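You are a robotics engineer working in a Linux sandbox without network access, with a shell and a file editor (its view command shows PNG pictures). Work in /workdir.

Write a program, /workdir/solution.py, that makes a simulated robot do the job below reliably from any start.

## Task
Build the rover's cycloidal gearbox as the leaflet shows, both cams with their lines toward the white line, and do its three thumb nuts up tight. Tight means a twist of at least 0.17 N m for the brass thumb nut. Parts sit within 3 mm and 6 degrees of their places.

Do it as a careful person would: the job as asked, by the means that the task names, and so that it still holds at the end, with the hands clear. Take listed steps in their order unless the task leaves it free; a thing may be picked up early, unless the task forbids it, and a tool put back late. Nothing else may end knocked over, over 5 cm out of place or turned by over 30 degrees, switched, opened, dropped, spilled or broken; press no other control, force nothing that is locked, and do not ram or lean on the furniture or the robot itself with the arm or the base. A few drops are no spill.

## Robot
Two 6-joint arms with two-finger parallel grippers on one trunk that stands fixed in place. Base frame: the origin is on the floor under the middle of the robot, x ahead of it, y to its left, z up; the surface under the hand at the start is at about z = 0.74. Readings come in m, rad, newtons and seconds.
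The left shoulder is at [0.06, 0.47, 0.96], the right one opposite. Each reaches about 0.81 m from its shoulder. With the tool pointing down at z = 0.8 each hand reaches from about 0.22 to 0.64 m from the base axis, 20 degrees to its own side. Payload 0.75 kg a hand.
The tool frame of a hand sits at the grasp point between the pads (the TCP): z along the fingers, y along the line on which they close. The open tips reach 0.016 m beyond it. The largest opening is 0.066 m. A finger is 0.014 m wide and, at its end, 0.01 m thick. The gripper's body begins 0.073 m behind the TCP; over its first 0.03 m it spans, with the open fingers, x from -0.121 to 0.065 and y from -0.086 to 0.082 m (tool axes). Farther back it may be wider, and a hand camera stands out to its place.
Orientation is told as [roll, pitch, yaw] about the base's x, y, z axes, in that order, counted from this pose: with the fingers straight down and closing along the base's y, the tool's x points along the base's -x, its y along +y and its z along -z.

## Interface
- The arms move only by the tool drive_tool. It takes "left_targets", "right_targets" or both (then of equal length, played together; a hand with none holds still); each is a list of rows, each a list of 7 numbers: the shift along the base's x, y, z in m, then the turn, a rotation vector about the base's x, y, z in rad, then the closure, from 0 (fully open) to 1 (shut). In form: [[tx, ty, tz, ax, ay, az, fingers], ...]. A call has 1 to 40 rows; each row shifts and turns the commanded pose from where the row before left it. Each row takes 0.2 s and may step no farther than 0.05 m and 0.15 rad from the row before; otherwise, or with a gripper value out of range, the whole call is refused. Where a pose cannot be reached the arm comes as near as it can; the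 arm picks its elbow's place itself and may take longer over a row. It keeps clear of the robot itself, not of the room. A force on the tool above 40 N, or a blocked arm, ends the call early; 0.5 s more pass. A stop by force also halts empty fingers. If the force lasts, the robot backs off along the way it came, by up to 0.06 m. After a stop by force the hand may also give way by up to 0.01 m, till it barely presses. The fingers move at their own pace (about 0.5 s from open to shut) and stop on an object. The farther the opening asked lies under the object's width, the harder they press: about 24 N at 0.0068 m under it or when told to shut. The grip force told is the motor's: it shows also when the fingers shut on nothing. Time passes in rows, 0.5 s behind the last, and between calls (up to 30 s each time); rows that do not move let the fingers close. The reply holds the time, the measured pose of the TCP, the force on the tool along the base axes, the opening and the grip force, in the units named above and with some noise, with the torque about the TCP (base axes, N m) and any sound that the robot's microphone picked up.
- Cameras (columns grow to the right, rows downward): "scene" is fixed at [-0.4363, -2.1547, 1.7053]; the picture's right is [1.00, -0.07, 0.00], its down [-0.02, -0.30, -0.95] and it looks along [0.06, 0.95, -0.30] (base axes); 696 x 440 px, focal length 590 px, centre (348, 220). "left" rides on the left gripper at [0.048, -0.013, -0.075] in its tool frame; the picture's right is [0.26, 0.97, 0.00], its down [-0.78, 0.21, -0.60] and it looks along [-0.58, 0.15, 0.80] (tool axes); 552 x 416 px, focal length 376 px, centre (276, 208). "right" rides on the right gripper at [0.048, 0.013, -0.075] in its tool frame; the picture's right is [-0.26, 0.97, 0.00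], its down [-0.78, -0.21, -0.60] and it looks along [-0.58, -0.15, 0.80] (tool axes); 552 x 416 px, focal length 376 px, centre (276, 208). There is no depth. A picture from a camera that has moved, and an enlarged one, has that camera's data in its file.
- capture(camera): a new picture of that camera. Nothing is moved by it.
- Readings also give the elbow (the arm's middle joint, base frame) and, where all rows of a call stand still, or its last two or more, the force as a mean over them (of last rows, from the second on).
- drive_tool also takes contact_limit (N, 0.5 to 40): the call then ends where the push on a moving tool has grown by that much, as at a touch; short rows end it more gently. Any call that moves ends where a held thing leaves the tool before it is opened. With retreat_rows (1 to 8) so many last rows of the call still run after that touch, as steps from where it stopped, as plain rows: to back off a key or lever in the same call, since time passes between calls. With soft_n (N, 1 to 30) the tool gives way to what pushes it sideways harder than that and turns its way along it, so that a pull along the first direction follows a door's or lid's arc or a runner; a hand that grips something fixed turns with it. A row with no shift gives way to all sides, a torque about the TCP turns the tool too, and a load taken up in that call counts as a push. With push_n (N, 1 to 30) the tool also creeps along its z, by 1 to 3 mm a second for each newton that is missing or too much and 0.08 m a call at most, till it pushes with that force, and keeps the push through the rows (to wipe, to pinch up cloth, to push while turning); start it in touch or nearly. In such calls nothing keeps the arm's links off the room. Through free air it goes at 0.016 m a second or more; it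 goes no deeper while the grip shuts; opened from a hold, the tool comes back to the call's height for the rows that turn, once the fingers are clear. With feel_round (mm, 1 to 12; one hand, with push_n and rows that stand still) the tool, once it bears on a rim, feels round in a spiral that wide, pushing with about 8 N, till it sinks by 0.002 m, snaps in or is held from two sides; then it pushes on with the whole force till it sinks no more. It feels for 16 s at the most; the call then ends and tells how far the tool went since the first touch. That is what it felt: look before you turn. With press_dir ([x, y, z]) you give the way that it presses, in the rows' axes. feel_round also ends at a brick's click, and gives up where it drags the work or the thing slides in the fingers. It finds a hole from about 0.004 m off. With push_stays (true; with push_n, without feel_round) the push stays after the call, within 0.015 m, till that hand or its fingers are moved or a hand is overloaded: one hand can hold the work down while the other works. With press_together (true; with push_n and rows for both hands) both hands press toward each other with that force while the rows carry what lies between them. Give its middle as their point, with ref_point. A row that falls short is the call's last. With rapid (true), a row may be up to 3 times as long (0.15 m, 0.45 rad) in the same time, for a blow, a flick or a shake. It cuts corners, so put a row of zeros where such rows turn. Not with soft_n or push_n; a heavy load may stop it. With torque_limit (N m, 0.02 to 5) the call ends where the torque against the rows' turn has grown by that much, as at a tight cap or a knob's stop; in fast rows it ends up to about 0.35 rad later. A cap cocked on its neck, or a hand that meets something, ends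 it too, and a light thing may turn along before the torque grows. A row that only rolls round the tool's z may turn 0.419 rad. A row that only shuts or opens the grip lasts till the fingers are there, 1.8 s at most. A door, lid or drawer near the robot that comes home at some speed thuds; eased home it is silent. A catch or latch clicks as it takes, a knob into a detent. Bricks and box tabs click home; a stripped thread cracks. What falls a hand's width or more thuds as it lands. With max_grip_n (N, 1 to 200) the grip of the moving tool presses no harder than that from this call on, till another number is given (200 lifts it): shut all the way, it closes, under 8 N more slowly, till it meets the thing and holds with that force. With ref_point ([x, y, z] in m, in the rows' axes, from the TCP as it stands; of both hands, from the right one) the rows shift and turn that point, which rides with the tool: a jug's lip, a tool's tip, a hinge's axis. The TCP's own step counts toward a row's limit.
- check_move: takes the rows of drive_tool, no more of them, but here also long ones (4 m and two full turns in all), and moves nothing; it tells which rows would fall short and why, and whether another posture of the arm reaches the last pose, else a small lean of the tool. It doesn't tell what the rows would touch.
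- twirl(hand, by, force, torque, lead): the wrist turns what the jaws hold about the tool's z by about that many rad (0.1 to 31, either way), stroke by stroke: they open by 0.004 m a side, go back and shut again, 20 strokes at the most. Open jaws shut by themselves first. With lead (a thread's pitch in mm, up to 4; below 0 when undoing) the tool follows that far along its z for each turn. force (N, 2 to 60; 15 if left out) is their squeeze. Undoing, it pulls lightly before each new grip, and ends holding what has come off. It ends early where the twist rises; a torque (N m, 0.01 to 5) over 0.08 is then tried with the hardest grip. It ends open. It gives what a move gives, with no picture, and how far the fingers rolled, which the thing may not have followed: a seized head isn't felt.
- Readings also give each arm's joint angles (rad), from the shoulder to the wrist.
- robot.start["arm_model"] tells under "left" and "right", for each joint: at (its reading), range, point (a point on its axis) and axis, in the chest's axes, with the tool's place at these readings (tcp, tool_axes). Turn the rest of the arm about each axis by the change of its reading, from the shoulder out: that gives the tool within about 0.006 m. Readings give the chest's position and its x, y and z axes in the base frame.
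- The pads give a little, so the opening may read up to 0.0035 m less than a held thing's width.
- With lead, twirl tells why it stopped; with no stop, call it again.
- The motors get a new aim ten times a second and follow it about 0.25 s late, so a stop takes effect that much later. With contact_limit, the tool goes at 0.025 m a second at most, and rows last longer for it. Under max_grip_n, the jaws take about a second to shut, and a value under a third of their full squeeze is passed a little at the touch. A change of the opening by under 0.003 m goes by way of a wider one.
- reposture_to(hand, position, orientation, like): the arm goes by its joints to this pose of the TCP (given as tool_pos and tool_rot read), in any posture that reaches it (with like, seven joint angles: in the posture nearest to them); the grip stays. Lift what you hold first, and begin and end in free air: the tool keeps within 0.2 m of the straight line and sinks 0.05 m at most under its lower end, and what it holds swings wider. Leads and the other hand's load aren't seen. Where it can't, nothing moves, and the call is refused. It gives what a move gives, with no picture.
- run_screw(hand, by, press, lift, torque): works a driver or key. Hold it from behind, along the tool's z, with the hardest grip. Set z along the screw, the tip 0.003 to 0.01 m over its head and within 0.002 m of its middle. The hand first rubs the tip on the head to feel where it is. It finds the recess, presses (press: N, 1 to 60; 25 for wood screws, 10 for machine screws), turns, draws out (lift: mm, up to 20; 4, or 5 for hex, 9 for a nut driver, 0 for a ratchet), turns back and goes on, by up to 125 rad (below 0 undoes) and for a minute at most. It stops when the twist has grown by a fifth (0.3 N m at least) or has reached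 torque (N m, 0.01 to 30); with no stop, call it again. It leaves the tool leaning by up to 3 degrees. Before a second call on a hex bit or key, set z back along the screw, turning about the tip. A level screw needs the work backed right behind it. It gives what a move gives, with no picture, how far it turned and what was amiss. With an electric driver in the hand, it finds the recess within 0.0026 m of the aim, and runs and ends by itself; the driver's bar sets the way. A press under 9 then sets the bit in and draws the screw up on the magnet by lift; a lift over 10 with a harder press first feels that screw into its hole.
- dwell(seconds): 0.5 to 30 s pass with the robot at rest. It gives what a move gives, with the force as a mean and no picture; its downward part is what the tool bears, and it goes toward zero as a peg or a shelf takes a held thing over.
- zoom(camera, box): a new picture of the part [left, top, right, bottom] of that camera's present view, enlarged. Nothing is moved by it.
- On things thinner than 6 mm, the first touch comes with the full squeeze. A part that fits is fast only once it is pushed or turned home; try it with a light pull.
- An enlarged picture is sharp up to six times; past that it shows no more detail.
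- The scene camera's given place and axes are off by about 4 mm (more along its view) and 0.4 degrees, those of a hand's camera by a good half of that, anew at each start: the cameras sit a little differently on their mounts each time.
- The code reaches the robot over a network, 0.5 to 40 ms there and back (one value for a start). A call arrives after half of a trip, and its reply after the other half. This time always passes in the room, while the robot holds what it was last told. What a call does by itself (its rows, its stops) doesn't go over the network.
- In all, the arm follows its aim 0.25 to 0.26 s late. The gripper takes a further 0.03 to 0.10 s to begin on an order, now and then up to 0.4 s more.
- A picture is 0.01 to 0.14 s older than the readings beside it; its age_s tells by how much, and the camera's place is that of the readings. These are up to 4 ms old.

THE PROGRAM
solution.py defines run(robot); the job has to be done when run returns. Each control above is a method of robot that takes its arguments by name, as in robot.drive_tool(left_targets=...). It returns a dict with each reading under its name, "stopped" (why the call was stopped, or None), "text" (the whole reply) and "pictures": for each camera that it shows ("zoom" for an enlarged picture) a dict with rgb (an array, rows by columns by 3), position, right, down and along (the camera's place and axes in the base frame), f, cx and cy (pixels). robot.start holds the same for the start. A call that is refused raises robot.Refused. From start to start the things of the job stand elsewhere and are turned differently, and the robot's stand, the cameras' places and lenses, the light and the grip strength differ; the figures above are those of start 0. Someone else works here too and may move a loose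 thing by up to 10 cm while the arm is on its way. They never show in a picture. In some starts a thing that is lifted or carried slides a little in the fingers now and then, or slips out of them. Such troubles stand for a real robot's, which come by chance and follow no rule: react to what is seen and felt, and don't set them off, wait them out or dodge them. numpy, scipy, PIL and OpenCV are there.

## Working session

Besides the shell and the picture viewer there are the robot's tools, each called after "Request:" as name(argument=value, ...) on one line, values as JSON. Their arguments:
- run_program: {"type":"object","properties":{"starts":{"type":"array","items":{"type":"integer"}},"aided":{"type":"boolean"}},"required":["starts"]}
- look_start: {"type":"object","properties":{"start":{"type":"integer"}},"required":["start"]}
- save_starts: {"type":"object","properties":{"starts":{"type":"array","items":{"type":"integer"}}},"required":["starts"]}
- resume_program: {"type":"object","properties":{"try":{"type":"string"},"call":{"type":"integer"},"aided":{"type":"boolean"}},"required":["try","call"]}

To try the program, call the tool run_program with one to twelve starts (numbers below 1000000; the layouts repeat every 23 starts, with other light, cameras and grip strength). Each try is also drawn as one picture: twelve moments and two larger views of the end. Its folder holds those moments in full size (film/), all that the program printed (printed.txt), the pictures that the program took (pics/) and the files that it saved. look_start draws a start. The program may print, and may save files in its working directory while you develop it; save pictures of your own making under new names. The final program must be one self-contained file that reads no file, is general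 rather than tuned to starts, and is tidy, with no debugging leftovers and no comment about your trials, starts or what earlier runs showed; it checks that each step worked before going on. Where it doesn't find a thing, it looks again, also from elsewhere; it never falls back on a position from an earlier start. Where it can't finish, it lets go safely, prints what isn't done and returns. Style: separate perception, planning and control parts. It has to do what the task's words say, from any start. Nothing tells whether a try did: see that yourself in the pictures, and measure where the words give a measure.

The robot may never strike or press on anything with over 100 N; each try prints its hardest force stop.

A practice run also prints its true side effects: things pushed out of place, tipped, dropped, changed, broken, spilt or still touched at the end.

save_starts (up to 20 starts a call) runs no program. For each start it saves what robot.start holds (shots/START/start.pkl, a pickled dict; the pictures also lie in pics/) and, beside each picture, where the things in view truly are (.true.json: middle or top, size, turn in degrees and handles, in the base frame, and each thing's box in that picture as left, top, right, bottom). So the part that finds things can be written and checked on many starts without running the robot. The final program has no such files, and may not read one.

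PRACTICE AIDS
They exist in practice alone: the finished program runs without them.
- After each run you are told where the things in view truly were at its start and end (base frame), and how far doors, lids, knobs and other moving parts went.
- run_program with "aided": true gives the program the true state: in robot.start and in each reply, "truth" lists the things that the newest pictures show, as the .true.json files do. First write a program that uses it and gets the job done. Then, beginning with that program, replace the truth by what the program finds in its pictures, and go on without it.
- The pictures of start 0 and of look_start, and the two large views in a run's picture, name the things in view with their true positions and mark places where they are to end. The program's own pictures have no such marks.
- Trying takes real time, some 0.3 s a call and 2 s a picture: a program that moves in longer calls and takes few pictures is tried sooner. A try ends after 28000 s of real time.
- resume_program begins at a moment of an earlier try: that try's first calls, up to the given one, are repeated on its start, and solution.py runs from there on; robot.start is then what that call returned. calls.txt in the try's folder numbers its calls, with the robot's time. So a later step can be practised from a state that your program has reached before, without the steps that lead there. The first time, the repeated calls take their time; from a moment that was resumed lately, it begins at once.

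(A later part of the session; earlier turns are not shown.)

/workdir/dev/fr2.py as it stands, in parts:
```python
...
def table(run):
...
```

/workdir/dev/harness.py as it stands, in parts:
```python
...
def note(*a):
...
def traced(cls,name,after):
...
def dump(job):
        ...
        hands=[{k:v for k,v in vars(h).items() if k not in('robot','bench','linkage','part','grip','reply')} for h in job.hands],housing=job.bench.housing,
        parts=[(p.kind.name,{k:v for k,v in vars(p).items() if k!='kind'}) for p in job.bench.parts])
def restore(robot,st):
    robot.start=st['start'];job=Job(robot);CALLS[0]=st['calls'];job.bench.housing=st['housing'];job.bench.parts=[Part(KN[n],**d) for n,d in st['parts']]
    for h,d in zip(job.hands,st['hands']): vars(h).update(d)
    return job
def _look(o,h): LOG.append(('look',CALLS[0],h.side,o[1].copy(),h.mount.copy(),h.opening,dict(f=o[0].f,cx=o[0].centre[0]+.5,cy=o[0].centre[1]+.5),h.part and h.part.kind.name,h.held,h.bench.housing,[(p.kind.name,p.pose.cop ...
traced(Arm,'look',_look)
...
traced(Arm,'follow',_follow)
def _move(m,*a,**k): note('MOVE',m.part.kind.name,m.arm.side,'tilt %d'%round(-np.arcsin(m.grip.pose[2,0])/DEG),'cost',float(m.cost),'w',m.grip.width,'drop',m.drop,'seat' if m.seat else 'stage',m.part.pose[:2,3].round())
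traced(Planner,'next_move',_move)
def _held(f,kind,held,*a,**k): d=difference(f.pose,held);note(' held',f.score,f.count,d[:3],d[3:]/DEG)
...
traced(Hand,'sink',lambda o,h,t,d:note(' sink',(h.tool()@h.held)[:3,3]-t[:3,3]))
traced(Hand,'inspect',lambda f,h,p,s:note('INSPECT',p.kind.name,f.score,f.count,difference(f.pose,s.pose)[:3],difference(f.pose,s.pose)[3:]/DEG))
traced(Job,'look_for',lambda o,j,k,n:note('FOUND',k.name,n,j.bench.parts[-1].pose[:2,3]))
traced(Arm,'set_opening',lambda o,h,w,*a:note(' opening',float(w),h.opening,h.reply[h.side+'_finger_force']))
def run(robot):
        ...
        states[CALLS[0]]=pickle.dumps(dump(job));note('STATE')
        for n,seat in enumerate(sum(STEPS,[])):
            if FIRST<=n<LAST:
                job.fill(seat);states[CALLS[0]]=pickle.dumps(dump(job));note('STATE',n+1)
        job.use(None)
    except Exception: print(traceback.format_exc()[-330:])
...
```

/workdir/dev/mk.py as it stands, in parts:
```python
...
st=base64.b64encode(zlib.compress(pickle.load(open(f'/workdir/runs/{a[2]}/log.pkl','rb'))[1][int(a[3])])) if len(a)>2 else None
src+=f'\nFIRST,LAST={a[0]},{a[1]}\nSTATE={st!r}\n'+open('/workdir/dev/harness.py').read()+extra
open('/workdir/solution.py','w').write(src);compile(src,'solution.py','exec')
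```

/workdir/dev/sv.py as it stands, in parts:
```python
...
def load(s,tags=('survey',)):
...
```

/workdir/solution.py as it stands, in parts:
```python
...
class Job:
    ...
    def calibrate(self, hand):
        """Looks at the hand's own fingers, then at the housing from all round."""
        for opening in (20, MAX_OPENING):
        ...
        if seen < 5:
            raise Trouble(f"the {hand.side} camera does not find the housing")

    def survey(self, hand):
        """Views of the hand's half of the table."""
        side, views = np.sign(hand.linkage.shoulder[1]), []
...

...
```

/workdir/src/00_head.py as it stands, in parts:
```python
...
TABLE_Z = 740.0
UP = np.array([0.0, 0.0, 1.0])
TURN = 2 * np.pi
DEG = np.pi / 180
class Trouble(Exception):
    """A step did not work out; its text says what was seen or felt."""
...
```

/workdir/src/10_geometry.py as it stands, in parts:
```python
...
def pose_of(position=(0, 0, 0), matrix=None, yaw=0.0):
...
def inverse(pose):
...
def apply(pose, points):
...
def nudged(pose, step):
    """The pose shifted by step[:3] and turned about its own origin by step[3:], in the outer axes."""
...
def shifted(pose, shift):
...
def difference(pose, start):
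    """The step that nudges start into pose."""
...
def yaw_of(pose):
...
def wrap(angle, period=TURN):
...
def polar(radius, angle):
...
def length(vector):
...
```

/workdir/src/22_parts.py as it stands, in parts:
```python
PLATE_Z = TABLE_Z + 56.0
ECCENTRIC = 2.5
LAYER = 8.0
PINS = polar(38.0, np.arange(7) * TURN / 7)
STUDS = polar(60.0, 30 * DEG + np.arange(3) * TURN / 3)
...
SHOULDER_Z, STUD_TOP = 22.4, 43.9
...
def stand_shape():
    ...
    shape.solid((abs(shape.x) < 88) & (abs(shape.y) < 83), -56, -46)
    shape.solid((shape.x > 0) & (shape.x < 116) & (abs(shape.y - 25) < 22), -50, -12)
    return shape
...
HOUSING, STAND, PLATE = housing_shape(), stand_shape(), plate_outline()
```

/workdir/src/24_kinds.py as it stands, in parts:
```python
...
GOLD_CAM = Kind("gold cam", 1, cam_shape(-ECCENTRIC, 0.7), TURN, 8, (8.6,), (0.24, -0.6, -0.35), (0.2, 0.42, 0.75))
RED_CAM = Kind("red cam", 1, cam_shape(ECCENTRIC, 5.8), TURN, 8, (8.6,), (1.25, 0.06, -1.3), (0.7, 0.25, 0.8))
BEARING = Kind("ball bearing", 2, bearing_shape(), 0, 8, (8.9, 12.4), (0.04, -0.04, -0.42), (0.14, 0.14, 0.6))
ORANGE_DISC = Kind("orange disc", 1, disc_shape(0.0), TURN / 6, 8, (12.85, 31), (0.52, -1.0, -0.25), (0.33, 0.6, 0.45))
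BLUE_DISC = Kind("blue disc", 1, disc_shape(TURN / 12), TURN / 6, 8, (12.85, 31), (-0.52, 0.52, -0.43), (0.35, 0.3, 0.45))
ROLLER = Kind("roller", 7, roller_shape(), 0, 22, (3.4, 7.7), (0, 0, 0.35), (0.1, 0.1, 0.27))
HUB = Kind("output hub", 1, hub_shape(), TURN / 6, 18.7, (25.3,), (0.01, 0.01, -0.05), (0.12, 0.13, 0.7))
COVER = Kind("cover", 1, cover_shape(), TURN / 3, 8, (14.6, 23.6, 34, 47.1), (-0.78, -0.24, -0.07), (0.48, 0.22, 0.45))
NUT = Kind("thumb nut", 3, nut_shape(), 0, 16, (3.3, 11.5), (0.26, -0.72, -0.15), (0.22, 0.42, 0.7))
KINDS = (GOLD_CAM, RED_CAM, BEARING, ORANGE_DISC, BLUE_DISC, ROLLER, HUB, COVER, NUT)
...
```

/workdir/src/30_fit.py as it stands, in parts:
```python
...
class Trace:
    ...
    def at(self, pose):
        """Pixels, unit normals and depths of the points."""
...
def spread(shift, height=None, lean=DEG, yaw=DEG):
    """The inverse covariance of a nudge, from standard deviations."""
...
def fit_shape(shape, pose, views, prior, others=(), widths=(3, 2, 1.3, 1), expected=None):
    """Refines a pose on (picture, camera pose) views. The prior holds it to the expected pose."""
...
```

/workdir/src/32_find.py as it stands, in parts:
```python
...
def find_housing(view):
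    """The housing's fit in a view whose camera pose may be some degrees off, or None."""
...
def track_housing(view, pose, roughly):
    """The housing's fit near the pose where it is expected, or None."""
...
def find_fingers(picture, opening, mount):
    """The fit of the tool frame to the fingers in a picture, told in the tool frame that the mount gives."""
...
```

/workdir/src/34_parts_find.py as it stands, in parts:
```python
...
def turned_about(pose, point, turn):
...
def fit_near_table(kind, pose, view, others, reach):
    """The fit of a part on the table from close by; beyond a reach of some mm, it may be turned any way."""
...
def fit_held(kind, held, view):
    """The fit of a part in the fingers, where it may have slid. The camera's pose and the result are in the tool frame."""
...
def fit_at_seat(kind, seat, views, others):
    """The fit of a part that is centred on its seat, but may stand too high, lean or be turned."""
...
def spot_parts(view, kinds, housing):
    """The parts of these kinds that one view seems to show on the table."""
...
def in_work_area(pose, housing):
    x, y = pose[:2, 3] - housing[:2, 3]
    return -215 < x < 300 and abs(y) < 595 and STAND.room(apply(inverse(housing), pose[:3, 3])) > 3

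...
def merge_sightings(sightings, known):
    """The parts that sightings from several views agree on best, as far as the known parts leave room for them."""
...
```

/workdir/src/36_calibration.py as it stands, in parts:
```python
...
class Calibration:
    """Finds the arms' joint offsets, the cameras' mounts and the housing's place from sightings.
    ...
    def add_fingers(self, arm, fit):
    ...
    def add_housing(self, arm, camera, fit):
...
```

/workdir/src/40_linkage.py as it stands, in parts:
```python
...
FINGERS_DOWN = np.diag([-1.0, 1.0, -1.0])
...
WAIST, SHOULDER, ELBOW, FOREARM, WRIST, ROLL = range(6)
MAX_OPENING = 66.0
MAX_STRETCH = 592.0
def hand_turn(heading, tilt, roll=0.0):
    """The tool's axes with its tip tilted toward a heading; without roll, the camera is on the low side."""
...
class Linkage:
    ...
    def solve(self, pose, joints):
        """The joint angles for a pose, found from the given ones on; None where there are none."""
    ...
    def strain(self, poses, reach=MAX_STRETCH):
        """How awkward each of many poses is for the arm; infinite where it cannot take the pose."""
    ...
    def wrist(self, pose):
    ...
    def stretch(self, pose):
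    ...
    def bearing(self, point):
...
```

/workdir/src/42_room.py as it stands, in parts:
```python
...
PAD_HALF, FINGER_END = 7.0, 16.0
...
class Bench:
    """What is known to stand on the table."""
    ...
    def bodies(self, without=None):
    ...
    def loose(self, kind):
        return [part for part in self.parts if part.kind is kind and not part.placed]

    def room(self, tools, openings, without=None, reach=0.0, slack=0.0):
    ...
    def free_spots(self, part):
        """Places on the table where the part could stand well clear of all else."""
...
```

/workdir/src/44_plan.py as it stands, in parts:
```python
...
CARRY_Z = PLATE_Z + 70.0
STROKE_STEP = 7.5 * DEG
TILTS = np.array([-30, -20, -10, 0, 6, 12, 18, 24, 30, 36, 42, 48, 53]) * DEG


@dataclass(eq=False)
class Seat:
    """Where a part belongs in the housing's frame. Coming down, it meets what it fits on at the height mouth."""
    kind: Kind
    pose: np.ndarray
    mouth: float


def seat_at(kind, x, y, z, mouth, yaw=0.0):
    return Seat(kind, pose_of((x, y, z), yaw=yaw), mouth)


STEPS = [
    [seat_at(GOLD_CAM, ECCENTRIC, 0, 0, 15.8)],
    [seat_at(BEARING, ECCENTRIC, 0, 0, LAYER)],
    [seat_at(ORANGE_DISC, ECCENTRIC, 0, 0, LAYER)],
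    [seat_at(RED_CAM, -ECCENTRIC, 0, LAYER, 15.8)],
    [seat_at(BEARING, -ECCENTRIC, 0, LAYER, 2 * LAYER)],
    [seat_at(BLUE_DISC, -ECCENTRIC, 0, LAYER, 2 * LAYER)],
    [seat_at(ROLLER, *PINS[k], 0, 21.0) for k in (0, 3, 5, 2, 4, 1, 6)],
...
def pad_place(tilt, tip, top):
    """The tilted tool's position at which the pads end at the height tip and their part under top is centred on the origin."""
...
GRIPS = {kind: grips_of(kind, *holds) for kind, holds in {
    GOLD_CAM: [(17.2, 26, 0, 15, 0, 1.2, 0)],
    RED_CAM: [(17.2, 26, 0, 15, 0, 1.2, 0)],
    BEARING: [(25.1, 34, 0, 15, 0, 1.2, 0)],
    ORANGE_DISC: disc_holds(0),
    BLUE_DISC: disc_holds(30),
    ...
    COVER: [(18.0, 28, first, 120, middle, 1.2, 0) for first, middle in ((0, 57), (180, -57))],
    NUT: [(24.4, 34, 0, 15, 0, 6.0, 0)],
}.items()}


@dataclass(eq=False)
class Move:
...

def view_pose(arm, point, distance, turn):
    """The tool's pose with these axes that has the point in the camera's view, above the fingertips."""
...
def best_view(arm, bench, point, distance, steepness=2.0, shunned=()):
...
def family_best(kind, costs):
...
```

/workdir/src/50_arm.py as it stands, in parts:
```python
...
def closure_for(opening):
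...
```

View /workdir/pics/a.png

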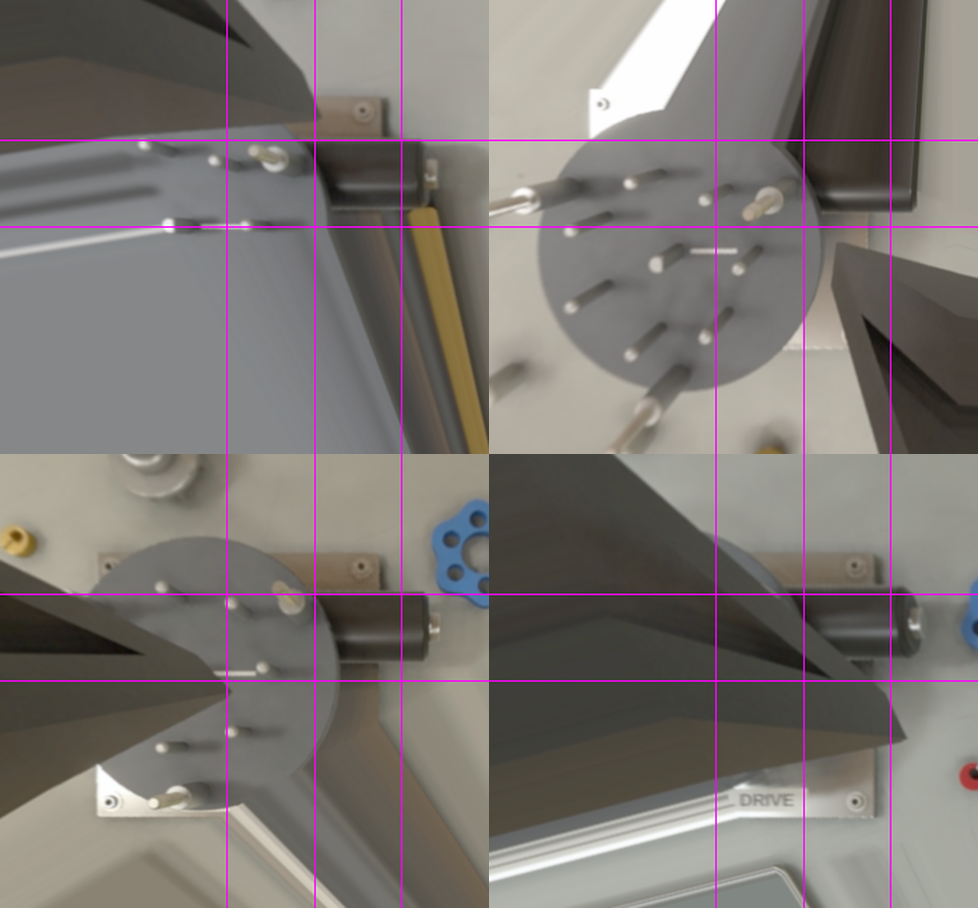

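```bash
cd /workdir; cp -r src dev/src_a; python - <<'E'
import re
def sub(f,a,b):
    s=open(f).read();assert s.count(a)==1,(f,a,s.count(a));open(f,'w').write(s.replace(a,b))
sub('src/22_parts.py','(shape.x < 116) & (abs(shape.y - 25) < 22)','(shape.x < 120) & (abs(shape.y - 30) < 21)')
sub('src/24_kinds.py','''@dataclass(eq=False)
class Part:
    kind: Kind
    pose: np.ndarray
    score: float = 0.0
    placed: bool = False
''','''@dataclass(eq=False)
class Seat:
    """Where a part belongs in the housing's frame.

    Coming down, it meets what it fits on at the height mouth. The last stretch, thread, has to be screwed."""
    kind: Kind
    pose: np.ndarray
    mouth: float
    thread: float


@dataclass(eq=False)
class Part:
    kind: Kind
    pose: np.ndarray
    score: float = 0.0
    seat: Seat = None
    staged: bool = False    # whether it has been set down once already for a better grip
''')
sub('src/34_parts_find.py','STAND.room(apply(inverse(housing), pose[:3, 3])) > 3','STAND.room(apply(inverse(housing), pose[:3, 3])) > 0.5')
sub('src/42_room.py','''part.kind is kind and not part.placed]
''','''part.kind is kind and part.seat is None]

    def lacks(self, kind):
        return sum(part.kind is kind for part in self.parts) < kind.count

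    def part_at(self, seat):
        return next((part for part in self.parts if part.seat is seat), None)

    def neighbours(self, part):
        return [other for other in self.parts if other is not part and other.seat is None and
                length(other.pose[:2, 3] - part.pose[:2, 3]) < other.kind.shape.radius + part.kind.shape.radius + 45]
''')
s=open('src/44_plan.py').read()
a=s.index('@dataclass(eq=False)\nclass Seat');b=s.index('STEPS = [')
s=s[:a]+'''def seat_at(kind, x, y, z, mouth, yaw=0.0, thread=0.0):
    return Seat(kind, pose_of((x, y, z), yaw=yaw), mouth, thread)


'''+s[b:]
a=s.index('STEPS = [');b=s.index('@dataclass(eq=False)\nclass Grip')
s=s[:a]+'''SEATS = [
    seat_at(GOLD_CAM, ECCENTRIC, 0, 0, 15.8),
    seat_at(BEARING, ECCENTRIC, 0, 0, LAYER),
    seat_at(ORANGE_DISC, ECCENTRIC, 0, 0, LAYER),
    seat_at(RED_CAM, -ECCENTRIC, 0, LAYER, 15.8),
    seat_at(BEARING, -ECCENTRIC, 0, LAYER, 2 * LAYER),
    seat_at(BLUE_DISC, -ECCENTRIC, 0, LAYER, 2 * LAYER),
    *[seat_at(ROLLER, *PINS[k], 0, 21.0) for k in (0, 3, 5, 2, 4, 1, 6)],
    seat_at(HUB, 0, 0, 1.1, 2 * LAYER),
    seat_at(COVER, 0, 0, SHOULDER_Z, STUD_TOP, 30 * DEG),
    *[seat_at(NUT, *stud, SHOULDER_Z + LAYER, STUD_TOP - 1, thread=7.0) for stud in STUDS],
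]


'''+s[b:]
a=s.index('@dataclass(eq=False)\nclass Move');b=s.index('def view_pose')
s=s[:a]+'''HOLDS = {kind: np.array([grip.pose for grip in grips]) for kind, grips in GRIPS.items()}


@dataclass(eq=False)
class Move:
    """One hand takes a part to its seat, or else to a place on the table."""
    cost: float
    arm: object
    part: Part
    grip: Grip
    taking: float       # the share of the cost that lies in taking the part
    place: np.ndarray = None


class Planner:
    """Weighs grips by the arm's strain and the hand's room. It shuns the tool poses at which something failed."""

    def __init__(self, arms, bench):
        self.arms, self.bench, self.failures = arms, bench, []

    def strains(self, arm, places, holds, reach=MAX_STRETCH):
        """For each of a part's places and each hold on it, the strain of standing there and of carrying it above."""
        tools = places[..., None, :, :] @ holds
        raised = tools.copy()
        raised[..., 2, 3] += np.maximum(CARRY_Z - places[..., None, 2, 3], 0)
        return arm.linkage.strain(tools, reach) + np.where(np.isfinite(arm.linkage.strain(raised, reach + 13)), 0, np.inf)

    def weigh(self, arm, part, place, holds, openings, least_room=0.15, reach=MAX_STRETCH):
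        costs = self.strains(arm, place, holds, reach)
        chosen = np.isfinite(costs)
        if chosen.any():
            tools = place @ holds[chosen]
            room = self.bench.room(tools, np.broadcast_to(openings, len(holds))[chosen], part, place[0, 3] + part.kind.shape.radius + 8)
            costs[chosen] += np.where(room > least_room, np.maximum(room, 0.1) ** -2, np.inf)
            for failed in self.failures:
                turned = 3 - np.einsum("nij,ij->n", tools[:, :3, :3], failed[:3, :3])
                costs[chosen] += 3 * np.exp(-turned / 0.3 - (length(tools[:, :2, 3] - failed[:2, 3]) / 25) ** 2)
        return costs

    def costs(self, arm, part, place, leaving=False):
        """For each grip, the cost of taking the part from a place or leaving it there."""
        grips = GRIPS[part.kind]
        openings = [min(grip.width + 2, MAX_OPENING) if leaving else grip.opening for grip in grips]
        return self.weigh(arm, part, place, HOLDS[part.kind], openings) + [grip.cost for grip in grips]

    def release_places(self, seat):
        """The places at and over a seat where a part may be let go, with the cost of the drop."""
        drops = [drop for drop in (0, 1.5, 3, 4.5) if seat.mouth - seat.pose[2, 3] - seat.thread - drop > 3]
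        return [(shifted(self.bench.housing @ seat.pose, UP * (seat.thread + drop)), 0.2 * drop) for drop in drops]

    def table_places(self, part):
        period = part.kind.period
        yaws = np.arange(0, period - 1e-6, min(period / 3, 30 * DEG)) if period else [0.0]
        return np.array([pose_of((*spot, TABLE_Z), yaw=yaw) for spot in self.bench.free_spots(part) for yaw in yaws])

    def pair(self, arm, part, taking, leaving, place=None):
        """The best move, from the costs of each grip at both of its ends."""
        totals = taking + family_best(part.kind, leaving)
        return Move(totals.min(), arm, part, GRIPS[part.kind][totals.argmin()], taking[totals.argmin()], place)

    def staged(self, part, seating):
        """The best move to a free place on the table, its cost counting the move from there to the seat."""
        kind, places = part.kind, self.table_places(part)
        taking = {arm: self.costs(arm, part, part.pose) for arm in self.arms}
        strains = {arm: self.strains(arm, places, HOLDS[kind]) + [grip.cost for grip in GRIPS[kind]] for arm in self.arms}
        hopes = sum(np.min([(strains[arm] + family_best(kind, end[arm])).min(1) for arm in self.arms], 0) for end in (taking, seating))
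        moves = []
        for place in places[np.argsort(hopes + length(places[:, :2, 3] - part.pose[:2, 3]) / 2000)[:12]]:
            there = {arm: self.costs(arm, part, place) for arm in self.arms}
            onward = min(self.pair(arm, part, there[arm], seating[arm]).cost for arm in self.arms)
            for arm in self.arms:
                moves.append(self.pair(arm, part, taking[arm], there[arm], place))
                moves[-1].cost = 0.4 * moves[-1].cost + onward + 1.5
        return min(moves, key=lambda move: move.cost)

    def next_move(self, seat):
        """The best move toward filling a seat."""
        parts = self.bench.loose(seat.kind)
        seating = {arm: np.min([self.costs(arm, parts[0], place, True) + cost for place, cost in self.release_places(seat)], 0)
                   for arm in self.arms}
        moves = [self.pair(arm, part, self.costs(arm, part, part.pose), seating[arm]) for part in parts for arm in self.arms]
        best = min(moves, key=lambda move: move.cost)
        if best.cost > (1e6 if best.part.staged else 3):
            best = min([best] + [self.staged(part, seating) for part in (parts if best.cost > 1e6 else [best.part])], key=lambda move: move.cost)
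        if not np.isfinite(best.cost):
            raise Trouble(f"there is no way to bring the {seat.kind.name} to its seat")
        return best

    def regrip(self, part):
        """The best move that takes hold of a part on its seat."""
        costs = {arm: self.costs(arm, part, part.pose) for arm in self.arms}
        best = min((self.pair(arm, part, costs[arm], 0 * np.arange(len(costs[arm]))) for arm in self.arms), key=lambda move: move.cost)
        if not np.isfinite(best.cost):
            raise Trouble(f"there is no room to take hold of the {part.kind.name} again")
        return best

    def still_good(self, move):
        """Whether a move's grip suits the part where it has now been seen."""
        cost = self.weigh(move.arm, move.part, move.part.pose, move.grip.pose[None], move.grip.opening)[0]
        return cost + move.grip.cost < 1.3 * move.taking + 0.5

    def placing(self, hand, places):
        """The best of some (place, cost) for the part as it sits in the hand, turned as its symmetry allows."""
        turns = np.array([pose_of(yaw=yaw) for yaw in np.arange(0, TURN - 1e-6, hand.part.kind.period or 7.5 * DEG)])
        holds, opening = turns @ inverse(hand.held), min(hand.grip.width + 2, MAX_OPENING)
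        costs = np.array([self.weigh(hand, hand.part, place, holds, opening, 0.01, MAX_STRETCH + 3) + cost for place, cost in places])
        if not np.isfinite(costs.min()):
            raise Trouble(f"the {hand.part.kind.name} cannot be put down as it sits in the fingers")
        place, turn = np.unravel_index(costs.argmin(), costs.shape)
        return places[place][0] @ turns[turn]

    def refuge(self, hand):
        """A free place on the table for the part in the hand, rather near the arm's shoulder."""
        places = self.table_places(hand.part)
        costs = abs(length(places[:, :2, 3] - hand.linkage.shoulder[:2]) - 380) / 200 + length(places[:, :2, 3] - hand.tool()[:2, 3]) / 300
        return self.placing(hand, [(places[k], costs[k]) for k in np.argsort(costs)[:60]])

    def turning(self, nut):
        """The hand that can turn a nut farthest in one stroke, its first pose from the nut's foot, and the stroke's angle."""
        headings, best = np.arange(2 * TURN, 0, -STROKE_STEP), (0.0, None, None, 0.0)
        for arm, tilt in itertools.product(self.arms, TILTS[TILTS >= 0]):
            grip = pose_of(pad_place(tilt, 6.5, 15), hand_turn(0, tilt))
            poses = np.array([pose_of(yaw=heading) @ grip for heading in headings])
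            tools = pose_of(apply(self.bench.housing, nut.seat.pose[:3, 3])) @ poses
            possible = (arm.linkage.strain(tools, MAX_STRETCH - 6) < 1.2) & (self.bench.room(tools, NUT_OPENING, nut, slack=2) > 1)
            runs, count = ndimage.label(possible)
            for run in (runs == number + 1 for number in range(count)):
                worth = (run.sum() - 1) / (1 + 2 * tilt)
                if worth > best[0]:
                    best = (worth, arm, poses[run][0], (run.sum() - 1) * STROKE_STEP)
        if best[3] < 0.5:
            raise Trouble("no hand can turn the nut")
        return best[1:]


'''+s[b:]
s=s.replace("STROKE_STEP = 7.5 * DEG\n","STROKE_STEP = 7.5 * DEG\nNUT_OPENING = 34.0\n").replace("NUT: [(24.4, 34,","NUT: [(24.4, NUT_OPENING,").replace("}.items()}\n\n\nHOLDS","}.items()}\nHOLDS")
open('src/44_plan.py','w').write(s)
E
cat > src/52_hand.py <<'E'
# ======================================================================================
# Control: one hand at work
# ======================================================================================

class Hand(Arm):
    """An arm that takes parts and sets them down. held is the pose of its part in the tool frame."""

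    def __init__(self, robot, side, bench):
        super().__init__(robot, side)
        self.bench, self.part, self.held, self.grip = bench, None, None, None
        self.home = pose_of((290, np.sign(self.linkage.shoulder[1]) * 440, 1030), FINGERS_DOWN)
        self.parked = False

    def raised(self, pose):
        """The pose at the height where the hand and its part clear everything, drawn in if it is too far out."""
        lowest = pose[2, 3] - 17 if self.part is None else min(pose[2, 3] - 17, (pose @ self.held)[2, 3])
        pose = shifted(pose, UP * max(CARRY_Z - 5 - lowest, 0))
        return shifted(pose, -max(self.linkage.stretch(pose) - MAX_STRETCH, 0) * np.r_[polar(1, self.linkage.bearing(self.linkage.wrist(pose))), 0])

    def go(self, pose, opening=None):
        """Goes up, over and down to a pose; the fingers take the opening once they are up."""
        here, up, over = self.tool(), self.raised(self.tool()), self.raised(pose)
        before = [up] if up[2, 3] > here[2, 3] + 1 else []
        self.parked = False
        if opening is not None and closure_for(opening) != self.closure:
            if before:
                self.slide(before.pop(), 30)
            self.closure = closure_for(opening)
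        self.travel(over, before, [pose] if over[2, 3] > pose[2, 3] + 1 else [])

    def park(self):
        if not self.parked:
            self.go(self.home)
            self.parked = True

    def rise(self, height):
        self.slide(shifted(self.tool(), UP * height), 6)

    def withdraw(self):
        """Takes the hand straight up from whatever it is at. Empty fingers first let go of what they may pinch."""
        if self.part is None and self.closure == 1:
            self.set_opening(self.opening + 6)
        self.slide(self.raised(shifted(self.tool(), UP * 10)), 8, 0)
        self.regain()

    def approach(self, move):
        """Goes over the part and looks at it. Tells whether it stands about where the move expects it."""
        part, goal = move.part, move.part.pose @ move.grip.pose
        above = shifted(goal, UP * (part.kind.shape.top - move.grip.tip + 13))
        back = above @ pose_of((8, 0, -14))
        choices = [(pose, opening) for pose in (back, above) for opening in (MAX_OPENING, 50, move.grip.opening) if opening >= move.grip.opening]
        rooms = self.bench.room(np.array([pose for pose, _ in choices]), [opening for _, opening in choices], part, goal[0, 3] + 30, 6)
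        pose, opening = choices[np.minimum(rooms, 1).argmax()]
        self.go(pose, opening)
        view = self.look()
        for other in self.bench.neighbours(part):
            self.locate(other, view, 12, 0.8)
        return self.locate(part, view, 14)

    def locate(self, part, view, reach, least=0.55):
        """Finds a part anew within reach of its known place; tells whether it is there."""
        if part.seat is not None:
            return self.inspect(part, view) is not None
        standing = pose_of((*part.pose[:2, 3], TABLE_Z), part.pose[:3, :3])
        fit = fit_near_table(part.kind, standing, view, self.bench.bodies(part), reach)
        if fit.score < least or fit.count < 30:
            return False
        turn = wrap(yaw_of(fit.pose) - yaw_of(part.pose), part.kind.period) if part.kind.period else 0
        part.pose = pose_of(fit.pose[:3, 3], yaw=yaw_of(part.pose) + turn)
        return True

    def inspect(self, part, view):
        """The step from its seat to where the part is, or None if it does not show there."""
        housing = self.sight_housing(view)
        seat = housing @ part.seat.pose
        fit = fit_at_seat(part.kind, seat, [view], self.bench.bodies(part))
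        if fit.score < 0.45 or fit.count < 30:
            return None
        misfit = difference(fit.pose, seat) * [1, 1, 1, 1, 1, part.kind.period > 0]
        part.pose = nudged(seat, misfit * [1, 1, 1, 0, 0, 1])
        return misfit

    def sight_housing(self, view):
        """The housing's pose as this view has it, which is truer for this posture than the calibrated one."""
        others = self.bench.bodies(self.part)[1:] + ([] if self.part is None else [(self.part.kind.shape, self.tool() @ self.held)])
        fit = fit_shape(HOUSING, self.bench.housing, [view], spread(1.0, 1.0, 0.2 * DEG, 0.2 * DEG), others)
        return fit.pose if fit.score > 0.5 and fit.count > 80 else self.bench.housing

    def take(self, move):
        """Grips the part that the hand has approached."""
        part, grip, pads = move.part, move.grip, UP * FINGER_END
        depth = part.kind.shape.top - grip.tip
        self.closure = closure_for(grip.opening)
        self.slide(shifted(part.pose @ grip.pose, UP * (depth + 5)))
        for _ in range(6):
            if not self.locate(part, self.look(), 3):
                raise Trouble(f"the {part.kind.name} is not where it was seen")
            goal = part.pose @ grip.pose
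            self.inch([shifted(goal, UP * height) for height in np.linspace(depth + 3, 0, 4)], pads, 0)
            for _ in range(3):
                miss = apply(self.tool(), pads) - apply(goal, pads)
                if length(miss[:2]) < 1.8 and abs(miss[2]) < 1.3 or miss[2] > min(depth - 2, 7):
                    break
                self.inch([shifted(goal, -0.6 * miss * UP)], pads, 0)
            if miss[2] < 3:
                break
            self.inch([shifted(goal, UP * (depth + 5))], pads, 0)
        else:
            raise Trouble(f"the fingers do not get down beside the {part.kind.name}")
        self.pinch(part, grip.width)
        self.part, self.grip, self.held = part, grip, inverse(self.tool()) @ part.pose
        self.held[1, 3] = inverse(grip.pose)[1, 3]
        self.check_held(self.look())

    def pinch(self, part, width):
        self.set_opening(0)
        if not width - 5 < self.opening < width + 2:
            raise Trouble(f"the grip on the {part.kind.name} is not as wide as the part")

    def holds_on(self):
        return self.part is not None and self.opening > self.grip.width - 6

    def check_held(self, view):
        """Finds how the part sits in the fingers."""
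        if not self.holds_on():
            raise Trouble(f"the {self.part.kind.name} has slipped out of the fingers")
        fit = fit_held(self.part.kind, self.held, (view[0], self.mount))
        if fit.score < 0.4:
            raise Trouble(f"the {self.part.kind.name} does not show clearly in the fingers")
        self.held = fit.pose

    def let_go(self):
        """Opens the fingers a little, and draws them up clear of the part."""
        part, self.part = self.part, None
        self.set_opening(min(self.grip.width + 2.5, MAX_OPENING))
        self.rise(part.kind.shape.top - self.grip.tip + 16)

    def set_down(self, place):
        """Stands the held part on the table."""
        self.go(shifted(place, UP * 12) @ inverse(self.held))
        self.check_held(self.look())
        self.slide(place @ inverse(self.held), 3, 2)
        pose = self.tool() @ self.held
        self.part.pose, self.part.seat = pose_of((*pose[:2, 3], TABLE_Z), yaw=yaw_of(pose)), None
        self.let_go()

    def enter(self, seat, goal):
        """Brings the held part over its seat and into its mouth; goal is its seated pose in the housing's frame."""
        rim = seat.mouth - seat.pose[2, 3]
        self.go(shifted(self.bench.housing @ goal, UP * (rim + 7)) @ inverse(self.held))
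        trim = np.zeros(3)
        for attempt in range(16):
            view = self.look()
            self.check_held(view)
            target = self.sight_housing(view) @ goal
            aim = shifted(target, np.r_[polar(0.25 * max(attempt - 2, 0) ** 0.7, 2.4 * attempt), 0])
            self.inch([shifted(aim, trim + UP * (rim + height)) @ inverse(self.held) for height in (3, 2, 0.5, -1, -3)], self.held[:3, 3], 3)
            miss = (self.tool() @ self.held)[:3, 3] - target[:3, 3]
            if rim - 3 < miss[2] < rim - 0.8 and length(miss[:2]) < 2:
                self.inch([shifted(self.tool(), -2 * UP)], self.held[:3, 3], 5)
                miss = (self.tool() @ self.held)[:3, 3] - target[:3, 3]
            if miss[2] < rim - 3 and length(miss[:2]) < 3:
                return target
            trim[:2] -= 0.3 * np.clip(miss[:2] - aim[:2, 3] + target[:2, 3], -2, 2)
            self.inch([shifted(self.tool(), UP * (rim + height - miss[2])) for height in (2, 4)], self.held[:3, 3], 0)
        raise Trouble(f"the {seat.kind.name} does not go into its seat")

    def sink(self, target, leeway):
        """Lowers the entered part toward the target, until it is within the leeway of it."""
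        for push in (0, 3, 6, 10, None):
            short = (self.tool() @ self.held)[2, 3] - target[2, 3]
            if short < leeway:
                return
            if push is None:
                raise Trouble(f"the {self.part.kind.name} sticks on its way down")
            self.slide(shifted(self.tool(), -UP * short), 2.5, push)

    def align(self, goal, tolerance):
        """Turns the held part about its axis until it points as the goal, in the housing's frame, does."""
        for _ in range(3):
            view = self.look()
            self.check_held(view)
            pose = self.tool() @ self.held
            turn = wrap(yaw_of(self.sight_housing(view) @ goal) - yaw_of(pose), self.part.kind.period)
            if abs(turn) < tolerance:
                return
            self.inch([turned_about(self.tool(), pose[:3, 3], UP * turn)], self.held[:3, 3], 0)

    def swing(self, foot, first, angles, load=0.0):
        """Takes the tool clockwise round a nut's axis, through these angles from its first pose.

        Tells the twist in N m, reckoned from how far the wrist's roll stays behind."""
        path = [self.joints + self.offsets]
        for angle in angles:
            path.append(self.linkage.solve(pose_of(foot, yaw=-angle) @ first, path[-1]))
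        self.follow(path[1:], 0, load)
        lag = (path[-1] - self.joints - self.offsets)[ROLL] * np.sign(path[-1][ROLL] - path[0][ROLL])
        return lag * JOINT_STIFFNESS[ROLL] / 1000 / -first[2, 2]

    def screw_down(self, nut, first, span):
        """Turns a nut down stroke by stroke, then tightens it with slow strokes until the pads slip on it each time."""
        self.go(pose_of(nut.pose[:3, 3] + UP * 22) @ first, NUT_OPENING)
        self.slide(pose_of(nut.pose[:3, 3]) @ first, 6, 0)
        angle, turned, firm, resists = 0.0, 0.0, 0, False
        while firm < 4:
            misfit = self.inspect(nut, self.look())
            if misfit is None or turned > 16 * TURN:
                raise Trouble("a nut does not run down its stud")
            foot = nut.pose[:3, 3] - misfit[:3] + UP * np.clip(misfit[2], 0, nut.seat.thread)
            start, end = ((span - 0.45) / 2, (span + 0.45) / 2) if resists else (0.0, span)
            self.swing(foot, first, np.linspace(angle, start, int(abs(angle - start) / STROKE_STEP) + 2))
            self.pinch(nut, GRIPS[NUT][0].width)
            stops = np.linspace(start, end, int(np.ceil((end - start) / 1.15)) + 1)
            for begin, angle in zip(stops, stops[1:]):
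                steps = np.linspace(begin, angle, 12 if resists else int(np.ceil((angle - begin) / STROKE_STEP)) + 1)[1:]
                twist = self.swing(foot - UP * (angle - start) / TURN, first, steps, 4.0 * (misfit[2] > 5.5))
                turned += angle - begin
                if twist > 0.11:
                    break
            firm = firm + 1 if resists and twist > 0.17 else 0
            resists = twist > 0.11
            self.set_opening(NUT_OPENING)
        self.rise(22)
        if misfit[2] > 2.5:
            raise Trouble("a nut jams before it is down")


E
cat > src/60_job.py <<'E'
# ======================================================================================
# Control: the job
# ======================================================================================

HOUSING_GUESS = np.array([450.0, -20.0, PLATE_Z])
CALIBRATION_LOOKS = ((330, 0, 0, 0), (300, 0, 0.25, 0.9), (300, 0, 0.25, -0.9), (240, 0, 0.3, 0), (400, 0.3, 0.45, 0),
                     (230, 0.5, 0.4, 1.6), (230, -0.5, 0.4, -1.6), (220, 0, 0.65, 2.6), (220, 0, 0.65, -2.6), (200, 0, 0.2, 0))
YAW_TOLERANCE = {GOLD_CAM: 4 * DEG, RED_CAM: 4 * DEG, ORANGE_DISC: 1.8 * DEG, BLUE_DISC: 1.8 * DEG}


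class Job:
    """Only one hand is out at a time; the other is parked. lost_at is where a missing part was last known."""

    def __init__(self, robot):
        self.bench = Bench()
        self.hands = [Hand(robot, side, self.bench) for side in ("left", "right")]
        self.calibration, self.planner = Calibration(self.hands), Planner(self.hands, self.bench)
        self.hand, self.lost_at = self.hands[0], HOUSING_GUESS[:2]

    def use(self, hand):
        if hand is not self.hand:
            self.hand.park()
        self.hand = hand
        return hand

    def prepare(self):
        for hand in self.hands[::-1]:
            hand.reposture(hand.home)
            hand.parked = True
        views = []
        for hand in self.hands:
            self.calibrate(self.use(hand))
            views += self.survey(hand)
        self.take_stock([part for view in views for part in spot_parts(view, KINDS, self.bench.housing)])

    def calibrate(self, hand):
        """Looks at the hand's own fingers, then at the housing from all round."""
        for opening in (20, MAX_OPENING):
            hand.set_opening(opening)
            fit = find_fingers(hand.look()[0], hand.opening, hand.mount)
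            if fit.score > 0.7:
                self.calibration.add_fingers(hand, fit)
        seen = 0
        for distance, heading, tilt, roll in CALIBRATION_LOOKS:
            point = HOUSING_GUESS if self.bench.housing is None else self.bench.housing[:3, 3]
            poses = [view_pose(hand, point, distance * farther, hand_turn(hand.linkage.bearing(point) + heading, tilt + more, roll))
                     for farther in (1, 1.2, 1.4) for more in np.arange(0, 0.5, 0.05)]
            pose = next((pose for pose in poses if pose[2, 3] > PLATE_Z + 30 and np.isfinite(hand.linkage.strain(pose))), None)
            if pose is not None:
                hand.go(pose)
                view = hand.look()
                fit = seen and track_housing(view, self.bench.housing, seen < 4) or find_housing(view)
                if fit:
                    self.calibration.add_housing(hand, view[1], fit)
                    self.bench.housing, seen = self.calibration.housing, seen + 1
        if seen < 5:
            raise Trouble(f"the {hand.side} camera does not find the housing")

    def survey(self, hand):
        """Views of the hand's half of the table."""
        side, views = np.sign(hand.linkage.shoulder[1]), []
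        for row, y in enumerate((60, 230, 400)):
            for x in (-140, 0, 135)[::1 - 2 * (row % 2)]:
                point = np.r_[self.bench.housing[:2, 3] + (x, side * (y + 60 * (x == 0 and row == 0))), TABLE_Z]
                hand.go(best_view(hand, self.bench, point, 320, 1.0), MAX_OPENING)
                views.append(hand.look())
        return views

    def look_at(self, point, distance, shunned=()):
        """A view of a point through the hand that gets the better one."""
        hand = self.use(min(self.hands, key=lambda hand: length(hand.linkage.shoulder[:2] - point[:2]) - 40 * (hand is self.hand)))
        hand.go(best_view(hand, self.bench, point, distance, 2.0, shunned), MAX_OPENING)
        return hand.look()

    def take_stock(self, sightings):
        """Lists the parts on the table, with a closer look at each doubtful one, and looks for those that are missing."""
        checked = []
        while True:
            self.bench.parts = merge_sightings(sightings, [])
            doubtful = [part.pose[:3, 3] for part in self.bench.parts
                        if part.score < 0.8 and all(length(part.pose[:3, 3] - point) > 25 for point in checked)]
            if not doubtful:
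                break
            checked.append(doubtful[0])
            fresh = spot_parts(self.look_at(checked[-1], 220), KINDS, self.bench.housing)
            sightings = [part for part in sightings if length(part.pose[:3, 3] - checked[-1]) > 18]
            sightings += [part for part in fresh if part.score > (0.65 if length(part.pose[:3, 3] - checked[-1]) < 18 else 0.8)]
        for kind in filter(self.bench.lacks, KINDS):
            self.look_for(kind)

    def look_for(self, kind):
        """Looks round for the missing parts of a kind, first where one was last known and then all over the table."""
        centre = self.bench.housing[:2, 3]
        grid = [centre + (x, y) for x in (-140, 0, 135) for y in (-400, -260, -120, 0, 120, 260, 400) if x or y]
        taken = []
        for xy in [self.lost_at] * 2 + sorted(grid, key=lambda xy: length(xy - self.lost_at)):
            view = self.look_at(np.r_[xy, TABLE_Z], 300, taken[-1:])
            taken.append(view[1])
            self.bench.parts = merge_sightings([part for part in spot_parts(view, [kind], self.bench.housing) if part.score > 0.7], self.bench.parts)
            if not self.bench.lacks(kind):
                return

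    def lose(self, part, place):
        self.bench.parts.remove(part)
        self.lost_at = place[:2, 3]

    def fetch(self, seat):
        """Makes one move toward filling a seat."""
        if self.bench.lacks(seat.kind):
            self.look_for(seat.kind)
        if not self.bench.loose(seat.kind):
            raise Trouble(f"a {seat.kind.name} is nowhere to be seen")
        move = self.planner.next_move(seat)
        hand, part = self.use(move.arm), move.part
        if not hand.approach(move):
            self.lose(part, part.pose)
            raise Trouble(f"the {part.kind.name} is no longer where it was seen")
        if not self.planner.still_good(move):
            return
        hand.take(move)
        if move.place is not None:
            hand.set_down(self.planner.placing(hand, [(move.place, 0)]))
            part.staged = True
            return
        release = inverse(self.bench.housing) @ self.planner.placing(hand, self.planner.release_places(seat))
        goal = pose_of(seat.pose[:3, 3], yaw=yaw_of(release))
        self.lodge(seat, hand.enter(seat, goal), release[2, 3] - goal[2, 3])

    def lodge(self, seat, target, height):
        """Lowers the part that has entered its seat toward a height above the target, turns it right and lets it go."""
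        hand, part = self.hand, self.hand.part
        hand.sink(shifted(target, UP * height), (1.5 if part.kind.period == TURN else 5.5 + seat.thread - height))
        if part.kind in YAW_TOLERANCE:
            hand.align(seat.pose, YAW_TOLERANCE[part.kind] / 2)
        part.pose, part.seat = self.bench.housing @ seat.pose, seat
        hand.let_go()

    def sits_well(self, part, lenience):
        """Whether a part sits down on its seat, level and pointing the right way. In doubt it is looked at twice."""
        view = self.hand.look()
        for last in (False, True):
            misfit = self.hand.inspect(part, view)
            if misfit is not None and misfit[2] < part.seat.thread + 2 and length(misfit[3:5]) < 4 * DEG:
                if abs(misfit[5]) < lenience * YAW_TOLERANCE.get(part.kind, TURN):
                    return True
            if not last:
                view = self.look_at(apply(self.bench.housing, part.seat.pose[:3, 3]), 170, [view[1]])
        if misfit is None:
            self.lose(part, part.pose)
            raise Trouble(f"the {part.kind.name} is not to be seen on its seat")
        return False

    def reseat(self, part):
        move = self.planner.regrip(part)
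        hand = self.use(move.arm)
        if not hand.approach(move):
            raise Trouble(f"the {part.kind.name} does not show on its seat")
        hand.take(move)
        hand.slide(shifted(hand.tool(), -2 * UP), 1, 4)
        self.lodge(part.seat, self.bench.housing @ part.seat.pose, 0)

    def fill(self, seat):
        """Gets a part into a seat for good. Where something goes amiss, it clears up and tries another way."""
        reseated = 0
        for _ in range(14):
            try:
                part = self.bench.part_at(seat)
                if part is None:
                    self.fetch(seat)
                elif not self.sits_well(part, 1 + 0.25 * reseated):
                    reseated += 1
                    self.reseat(part)
                elif seat.thread:
                    hand, first, span = self.planner.turning(part)
                    return self.use(hand).screw_down(part, first, span)
                else:
                    return
            except Trouble as trouble:
                print(f"Trying again: {trouble}.")
                self.planner.failures.append(self.hand.tool())
                self.recover()
        raise Trouble(f"the {seat.kind.name} could not be fitted")

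    def recover(self):
        """Brings the hand into free air, with nothing in it."""
        hand = self.hand
        for _ in range(4):
            try:
                if hand.part is not None:
                    hand.set_opening(0)
                    if not hand.holds_on():
                        self.lose(hand.part, hand.tool())
                        hand.part = None
                hand.withdraw()
                if hand.part is not None:
                    hand.set_down(self.planner.refuge(hand))
                return
            except Trouble as trouble:
                print(f"While clearing up: {trouble}.")
        raise Trouble(f"the {hand.side} hand does not get free")


E
python - <<'E'
s=open('/workdir/dev/harness.py').read()
s=s.replace("parts=[(p.kind.name,{k:v for k,v in vars(p).items() if k!='kind'}) for p in job.bench.parts])","parts=[(p.kind.name,p.seat and SEATS.index(p.seat),{k:v for k,v in vars(p).items() if k not in('kind','seat')}) for p in job.bench.parts],hand=job.hands.index(job.hand))")
s=s.replace("[Part(KN[n],**d) for n,d in st['parts']]","[Part(KN[n],seat=None if k is None else SEATS[k],**d) for n,k,d in st['parts']];job.hand=job.hands[st['hand']]")
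s=s.replace("p.placed","p.seat is not None")
a=s.index("def _move(");b=s.index("traced(Planner,'next_move'")
s=s[:a]+"def _move(m,*a,**k): note('MOVE',m.part.kind.name,m.arm.side,'tilt %d'%round(-np.arcsin(m.grip.pose[2,0])/DEG),'cost',float(m.cost),'w',m.grip.width,'seat' if m.place is None else 'stage',m.part.pose[:2,3].round(),'t=%d'%m.arm.reply['time_s'])\ntraced(Planner,'regrip',_move)\n"+s[b:]
a=s.index("traced(Hand,'inspect'");b=s.index("traced(Arm,'set_opening'")
s=s[:a]+'''traced(None,'fit_at_seat',lambda f,k,s,*a:note(' INSPECT',k.name,f.score,f.count,difference(f.pose,s)[:3],difference(f.pose,s)[3:]/DEG))
traced(Job,'look_for',lambda o,j,k:note('LOOKFOR',k.name,j.lost_at,j.bench.parts[-1].kind.name,j.bench.parts[-1].pose[:2,3],j.bench.lacks(k)))
traced(Job,'look_at',lambda o,j,p,*a:note('LOOKAT',p.round()))
traced(Job,'take_stock',lambda o,j,s:note('STOCK',' '.join('%s(%d,%d)%.2f'%(p.kind.name[:3],*p.pose[:2,3],p.score) for p in j.bench.parts)))
traced(Planner,'turning',lambda o,*a:note('MOVE turning',o[0].side,'tilt %d span %d'%(round(np.arccos(-o[1][2,2])/DEG),round(o[2]/DEG))))
traced(Hand,'swing',lambda o,h,foot,first,angles,*a:note(' tw',float(o),h.reply[h.side+'_wrist_torque'][2],(h.tool()[:3,3]-(pose_of(foot,yaw=-angles[-1])@first)[:3,3]).round()) if h.closure==1 else None)
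_print=print
def print(*a): note('PRINT',*a);_print(CALLS[0],*a)
'''+s[b:]
s=s.replace("enumerate(sum(STEPS,[]))","enumerate(SEATS)").replace("job.use(None)","job.hand.park();print('end',job.hand.reply['time_s'])")
open('/workdir/dev/harness.py','w').write(s)
E
cat > dev/t9.py <<'E'
from sv import *
KN={k.name:k for k in KINDS}
for s in map(int,sys.argv[1:]):
    _,_,arms=load(s,());parts,H=pickle.load(open(f'lay{s}.pkl','rb'));b=Bench();b.housing=H;b.parts=[Part(KN[n],P) for n,P in parts if P[0,3]-H[0,3]<240];pl=Planner(list(arms.values()),b);t0=time.time();txt=''
    for seat in SEATS:
        txt+=' '+seat.kind.name[:3]
        if not b.loose(seat.kind): b.parts.append(Part(seat.kind,pose_of((300,0,740))))
        for k in range(3):
            try: m=pl.next_move(seat)
            except Trouble as e: txt+='!!';m=None;break
            tilt=np.arcsin(m.grip.pose[2,0])/DEG
            txt+='%s%s%d/%.1f'%('>' if k else ':',m.arm.side[0],round(-tilt),m.cost)
            m.arm.part,m.arm.grip,m.arm.held=m.part,m.grip,inverse(m.grip.pose);assert pl.still_good(m)
            m.part.pose=pl.placing(m.arm,pl.release_places(seat) if m.place is None else [(m.place,0)]);m.part.staged=True
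            if m.place is None: break
        p=m.part if m else b.loose(seat.kind)[0];p.pose=H@seat.pose;p.seat=seat
        if seat.thread:
            a,f,sp=pl.turning(p);txt+='[%s%d:%d]'%(a.side[0],round(np.arccos(-f[2,2])/DEG),round(sp/DEG))
    print(s,np.round(H[:2,3],-1),'%.0fs'%(time.time()-t0),txt,flush=True)
E
cd dev; (python t9.py 0 2 3 5 6 > /tmp/a.txt 2>&1 &  python t9.py 7 8 9 10 11 > /tmp/b.txt 2>&1; wait); cat /tmp/a.txt /tmp/b.txt
```

```text
0 [450. -50.] 39s  gol:l18/1.8 bal:r6/0.3 ora:l36/3.6>r6/0.5 red:r6/0.4 bal:r6/0.3 blu:r6/0.5 rol:r12/1.1 rol:r24/2.1 rol:l12/1.5 rol:l24/2.7 rol:l12/1.1 rol:l30/2.6 rol:l18/2.3 out:l-20/1.6 cov:r0/0.1 thu:r6/0.1[r0:307] thu:l12/0.8[l24:105] thu:l36/3.1>r0/0.0[r0:315]
2 [400. -90.] 35s  gol:r24/2.8 bal:r0/0.2 ora:l0/3.3>r-10/1.7 red:r0/0.4 bal:l24/2.0 blu:r6/0.6 rol:r0/0.1 rol:r12/1.6 rol:l-20/2.6 rol:r30/2.9 rol:l18/1.2 rol:l30/2.9 rol:l24/3.0 out:r12/0.4 cov:r0/0.1 thu:r6/0.2[r0:307] thu:r6/0.3[r0:307] thu:r0/0.1[r0:315]
3 [ 500. -110.] 60s  gol:r30/3.0 bal:r0/0.3 ora:l12/2.6>r6/0.8 red:r6/0.3 bal:l24/2.7>r6/0.4 blu:r6/0.5 rol:r12/0.8 rol:r24/2.4 rol:l0/2.4>r12/0.9 rol:l0/2.5>r12/1.0 rol:l30/2.8 rol:l42/4.0>r0/0.5 rol!! out:r6/0.1 cov:r0/0.1 thu:r6/0.1[r0:307] thu:r30/2.7[r36:127] thu:r0/0.0[r0:315]
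5 [450. -10.] 28s  gol:l12/0.8 bal:r12/0.6 ora:l6/2.9 red:r12/0.8 bal:l12/0.7 blu:l30/3.6>r12/0.8 rol:r6/0.4 rol:l12/1.4 rol:l12/0.9 rol:l-20/1.8 rol:l6/0.9 rol:l24/1.9 rol:l12/1.8 out:l12/0.7 cov:r6/0.3 thu:r6/0.3[r12:142] thu:l12/0.4[l12:120] thu:r30/2.4[r0:315]
6 [400.   0.] 29s  gol:l6/0.5 bal:l6/0.4 ora:l6/0.7 red:r6/0.6 bal:l6/0.3 blu:r12/0.6 rol:l12/0.6 rol:l6/0.9 rol:l6/0.9 rol:l12/1.0 rol:l6/0.9 rol:l12/0.8 rol:l0/0.7 out:l18/1.1 cov:r0/0.2 thu:r0/0.1[r0:307] thu:l0/0.1[l0:307] thu:l0/0.1[l0:315]
7 [ 400. -100.] 70s  gol:l18/2.2>r0/0.2 bal:r0/0.2 ora:l0/1.9>r0/0.3 red:r0/0.2 bal:l24/2.0 blu:r6/0.6 rol:r6/0.7 rol:r18/2.2 rol:l24/2.8 rol:l0/2.3>r12/0.8 rol:l18/1.4 rol:l0/1.8>r0/0.2 rol:l0/1.7>r0/0.2 out:r24/1.7 cov:r0/0.1 thu:r0/0.1[r0:307] thu:r6/0.4[r0:307] thu:r12/0.4[r0:315]
8 [450. -50.] 35s  gol:r6/0.3 bal:l-20/1.9 ora:r18/3.2>r6/0.5 red:r6/0.4 bal:l18/1.5 blu:r6/0.6 rol:r24/2.0 rol:l18/2.6 rol:l18/2.0 rol:l0/2.6>r12/1.1 rol:l12/1.3 rol:l30/2.8 rol:l-20/2.8 out:l24/1.9 cov:r0/0.1 thu:r0/0.1[r0:307] thu:l18/1.0[l30:112] thu:r6/0.4[r0:315]
9 [500.  50.] 39s  gol:l12/0.7 bal:l18/1.1 ora:l6/2.7 red:r18/2.7>l12/0.6 bal:r30/2.8 blu:r0/3.2>l18/1.7 rol:l18/1.3 rol:l12/1.4 rol:l12/0.9 rol:l18/1.5 rol:l6/0.9 rol:l18/1.4 rol:l12/1.4 out:l12/0.5 cov:r0/3.0>l18/1.4 thu:l24/1.8[r36:90] thu:l6/0.4[l12:127] thu:l6/0.1[l0:307]
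10 [500.   0.] 40s  gol:l18/1.3 bal:r18/1.3 ora:l18/5.1>r18/3.0 red:r0/2.8>l18/1.2 bal:l30/2.7 blu:r-20/1.9 rol:r18/1.1 rol:l18/2.4 rol:l12/1.2 rol:l24/2.7 rol:l12/1.1 rol:l30/2.6 rol:l18/2.0 out:r48/5.2>l18/1.1 cov:r12/0.9 thu:r18/1.0[r30:112] thu:r36/3.7>l12/0.8[l24:112] thu:r12/0.6[l18:135]
11 [450.  50.] 23s  gol:l6/0.4 bal:l12/0.6 ora:l0/0.4 red:r24/2.6 bal:r18/1.6 blu:l12/1.5 rol:l12/0.6 rol:l6/0.9 rol:l6/0.9 rol:l12/0.9 rol:l6/0.9 rol:l12/0.7 rol:l0/0.4 out:l18/1.0 cov:r18/1.5 thu:r18/0.9[l30:112] thu:l6/0.1[l0:307] thu:l0/0.0[l0:315]
```

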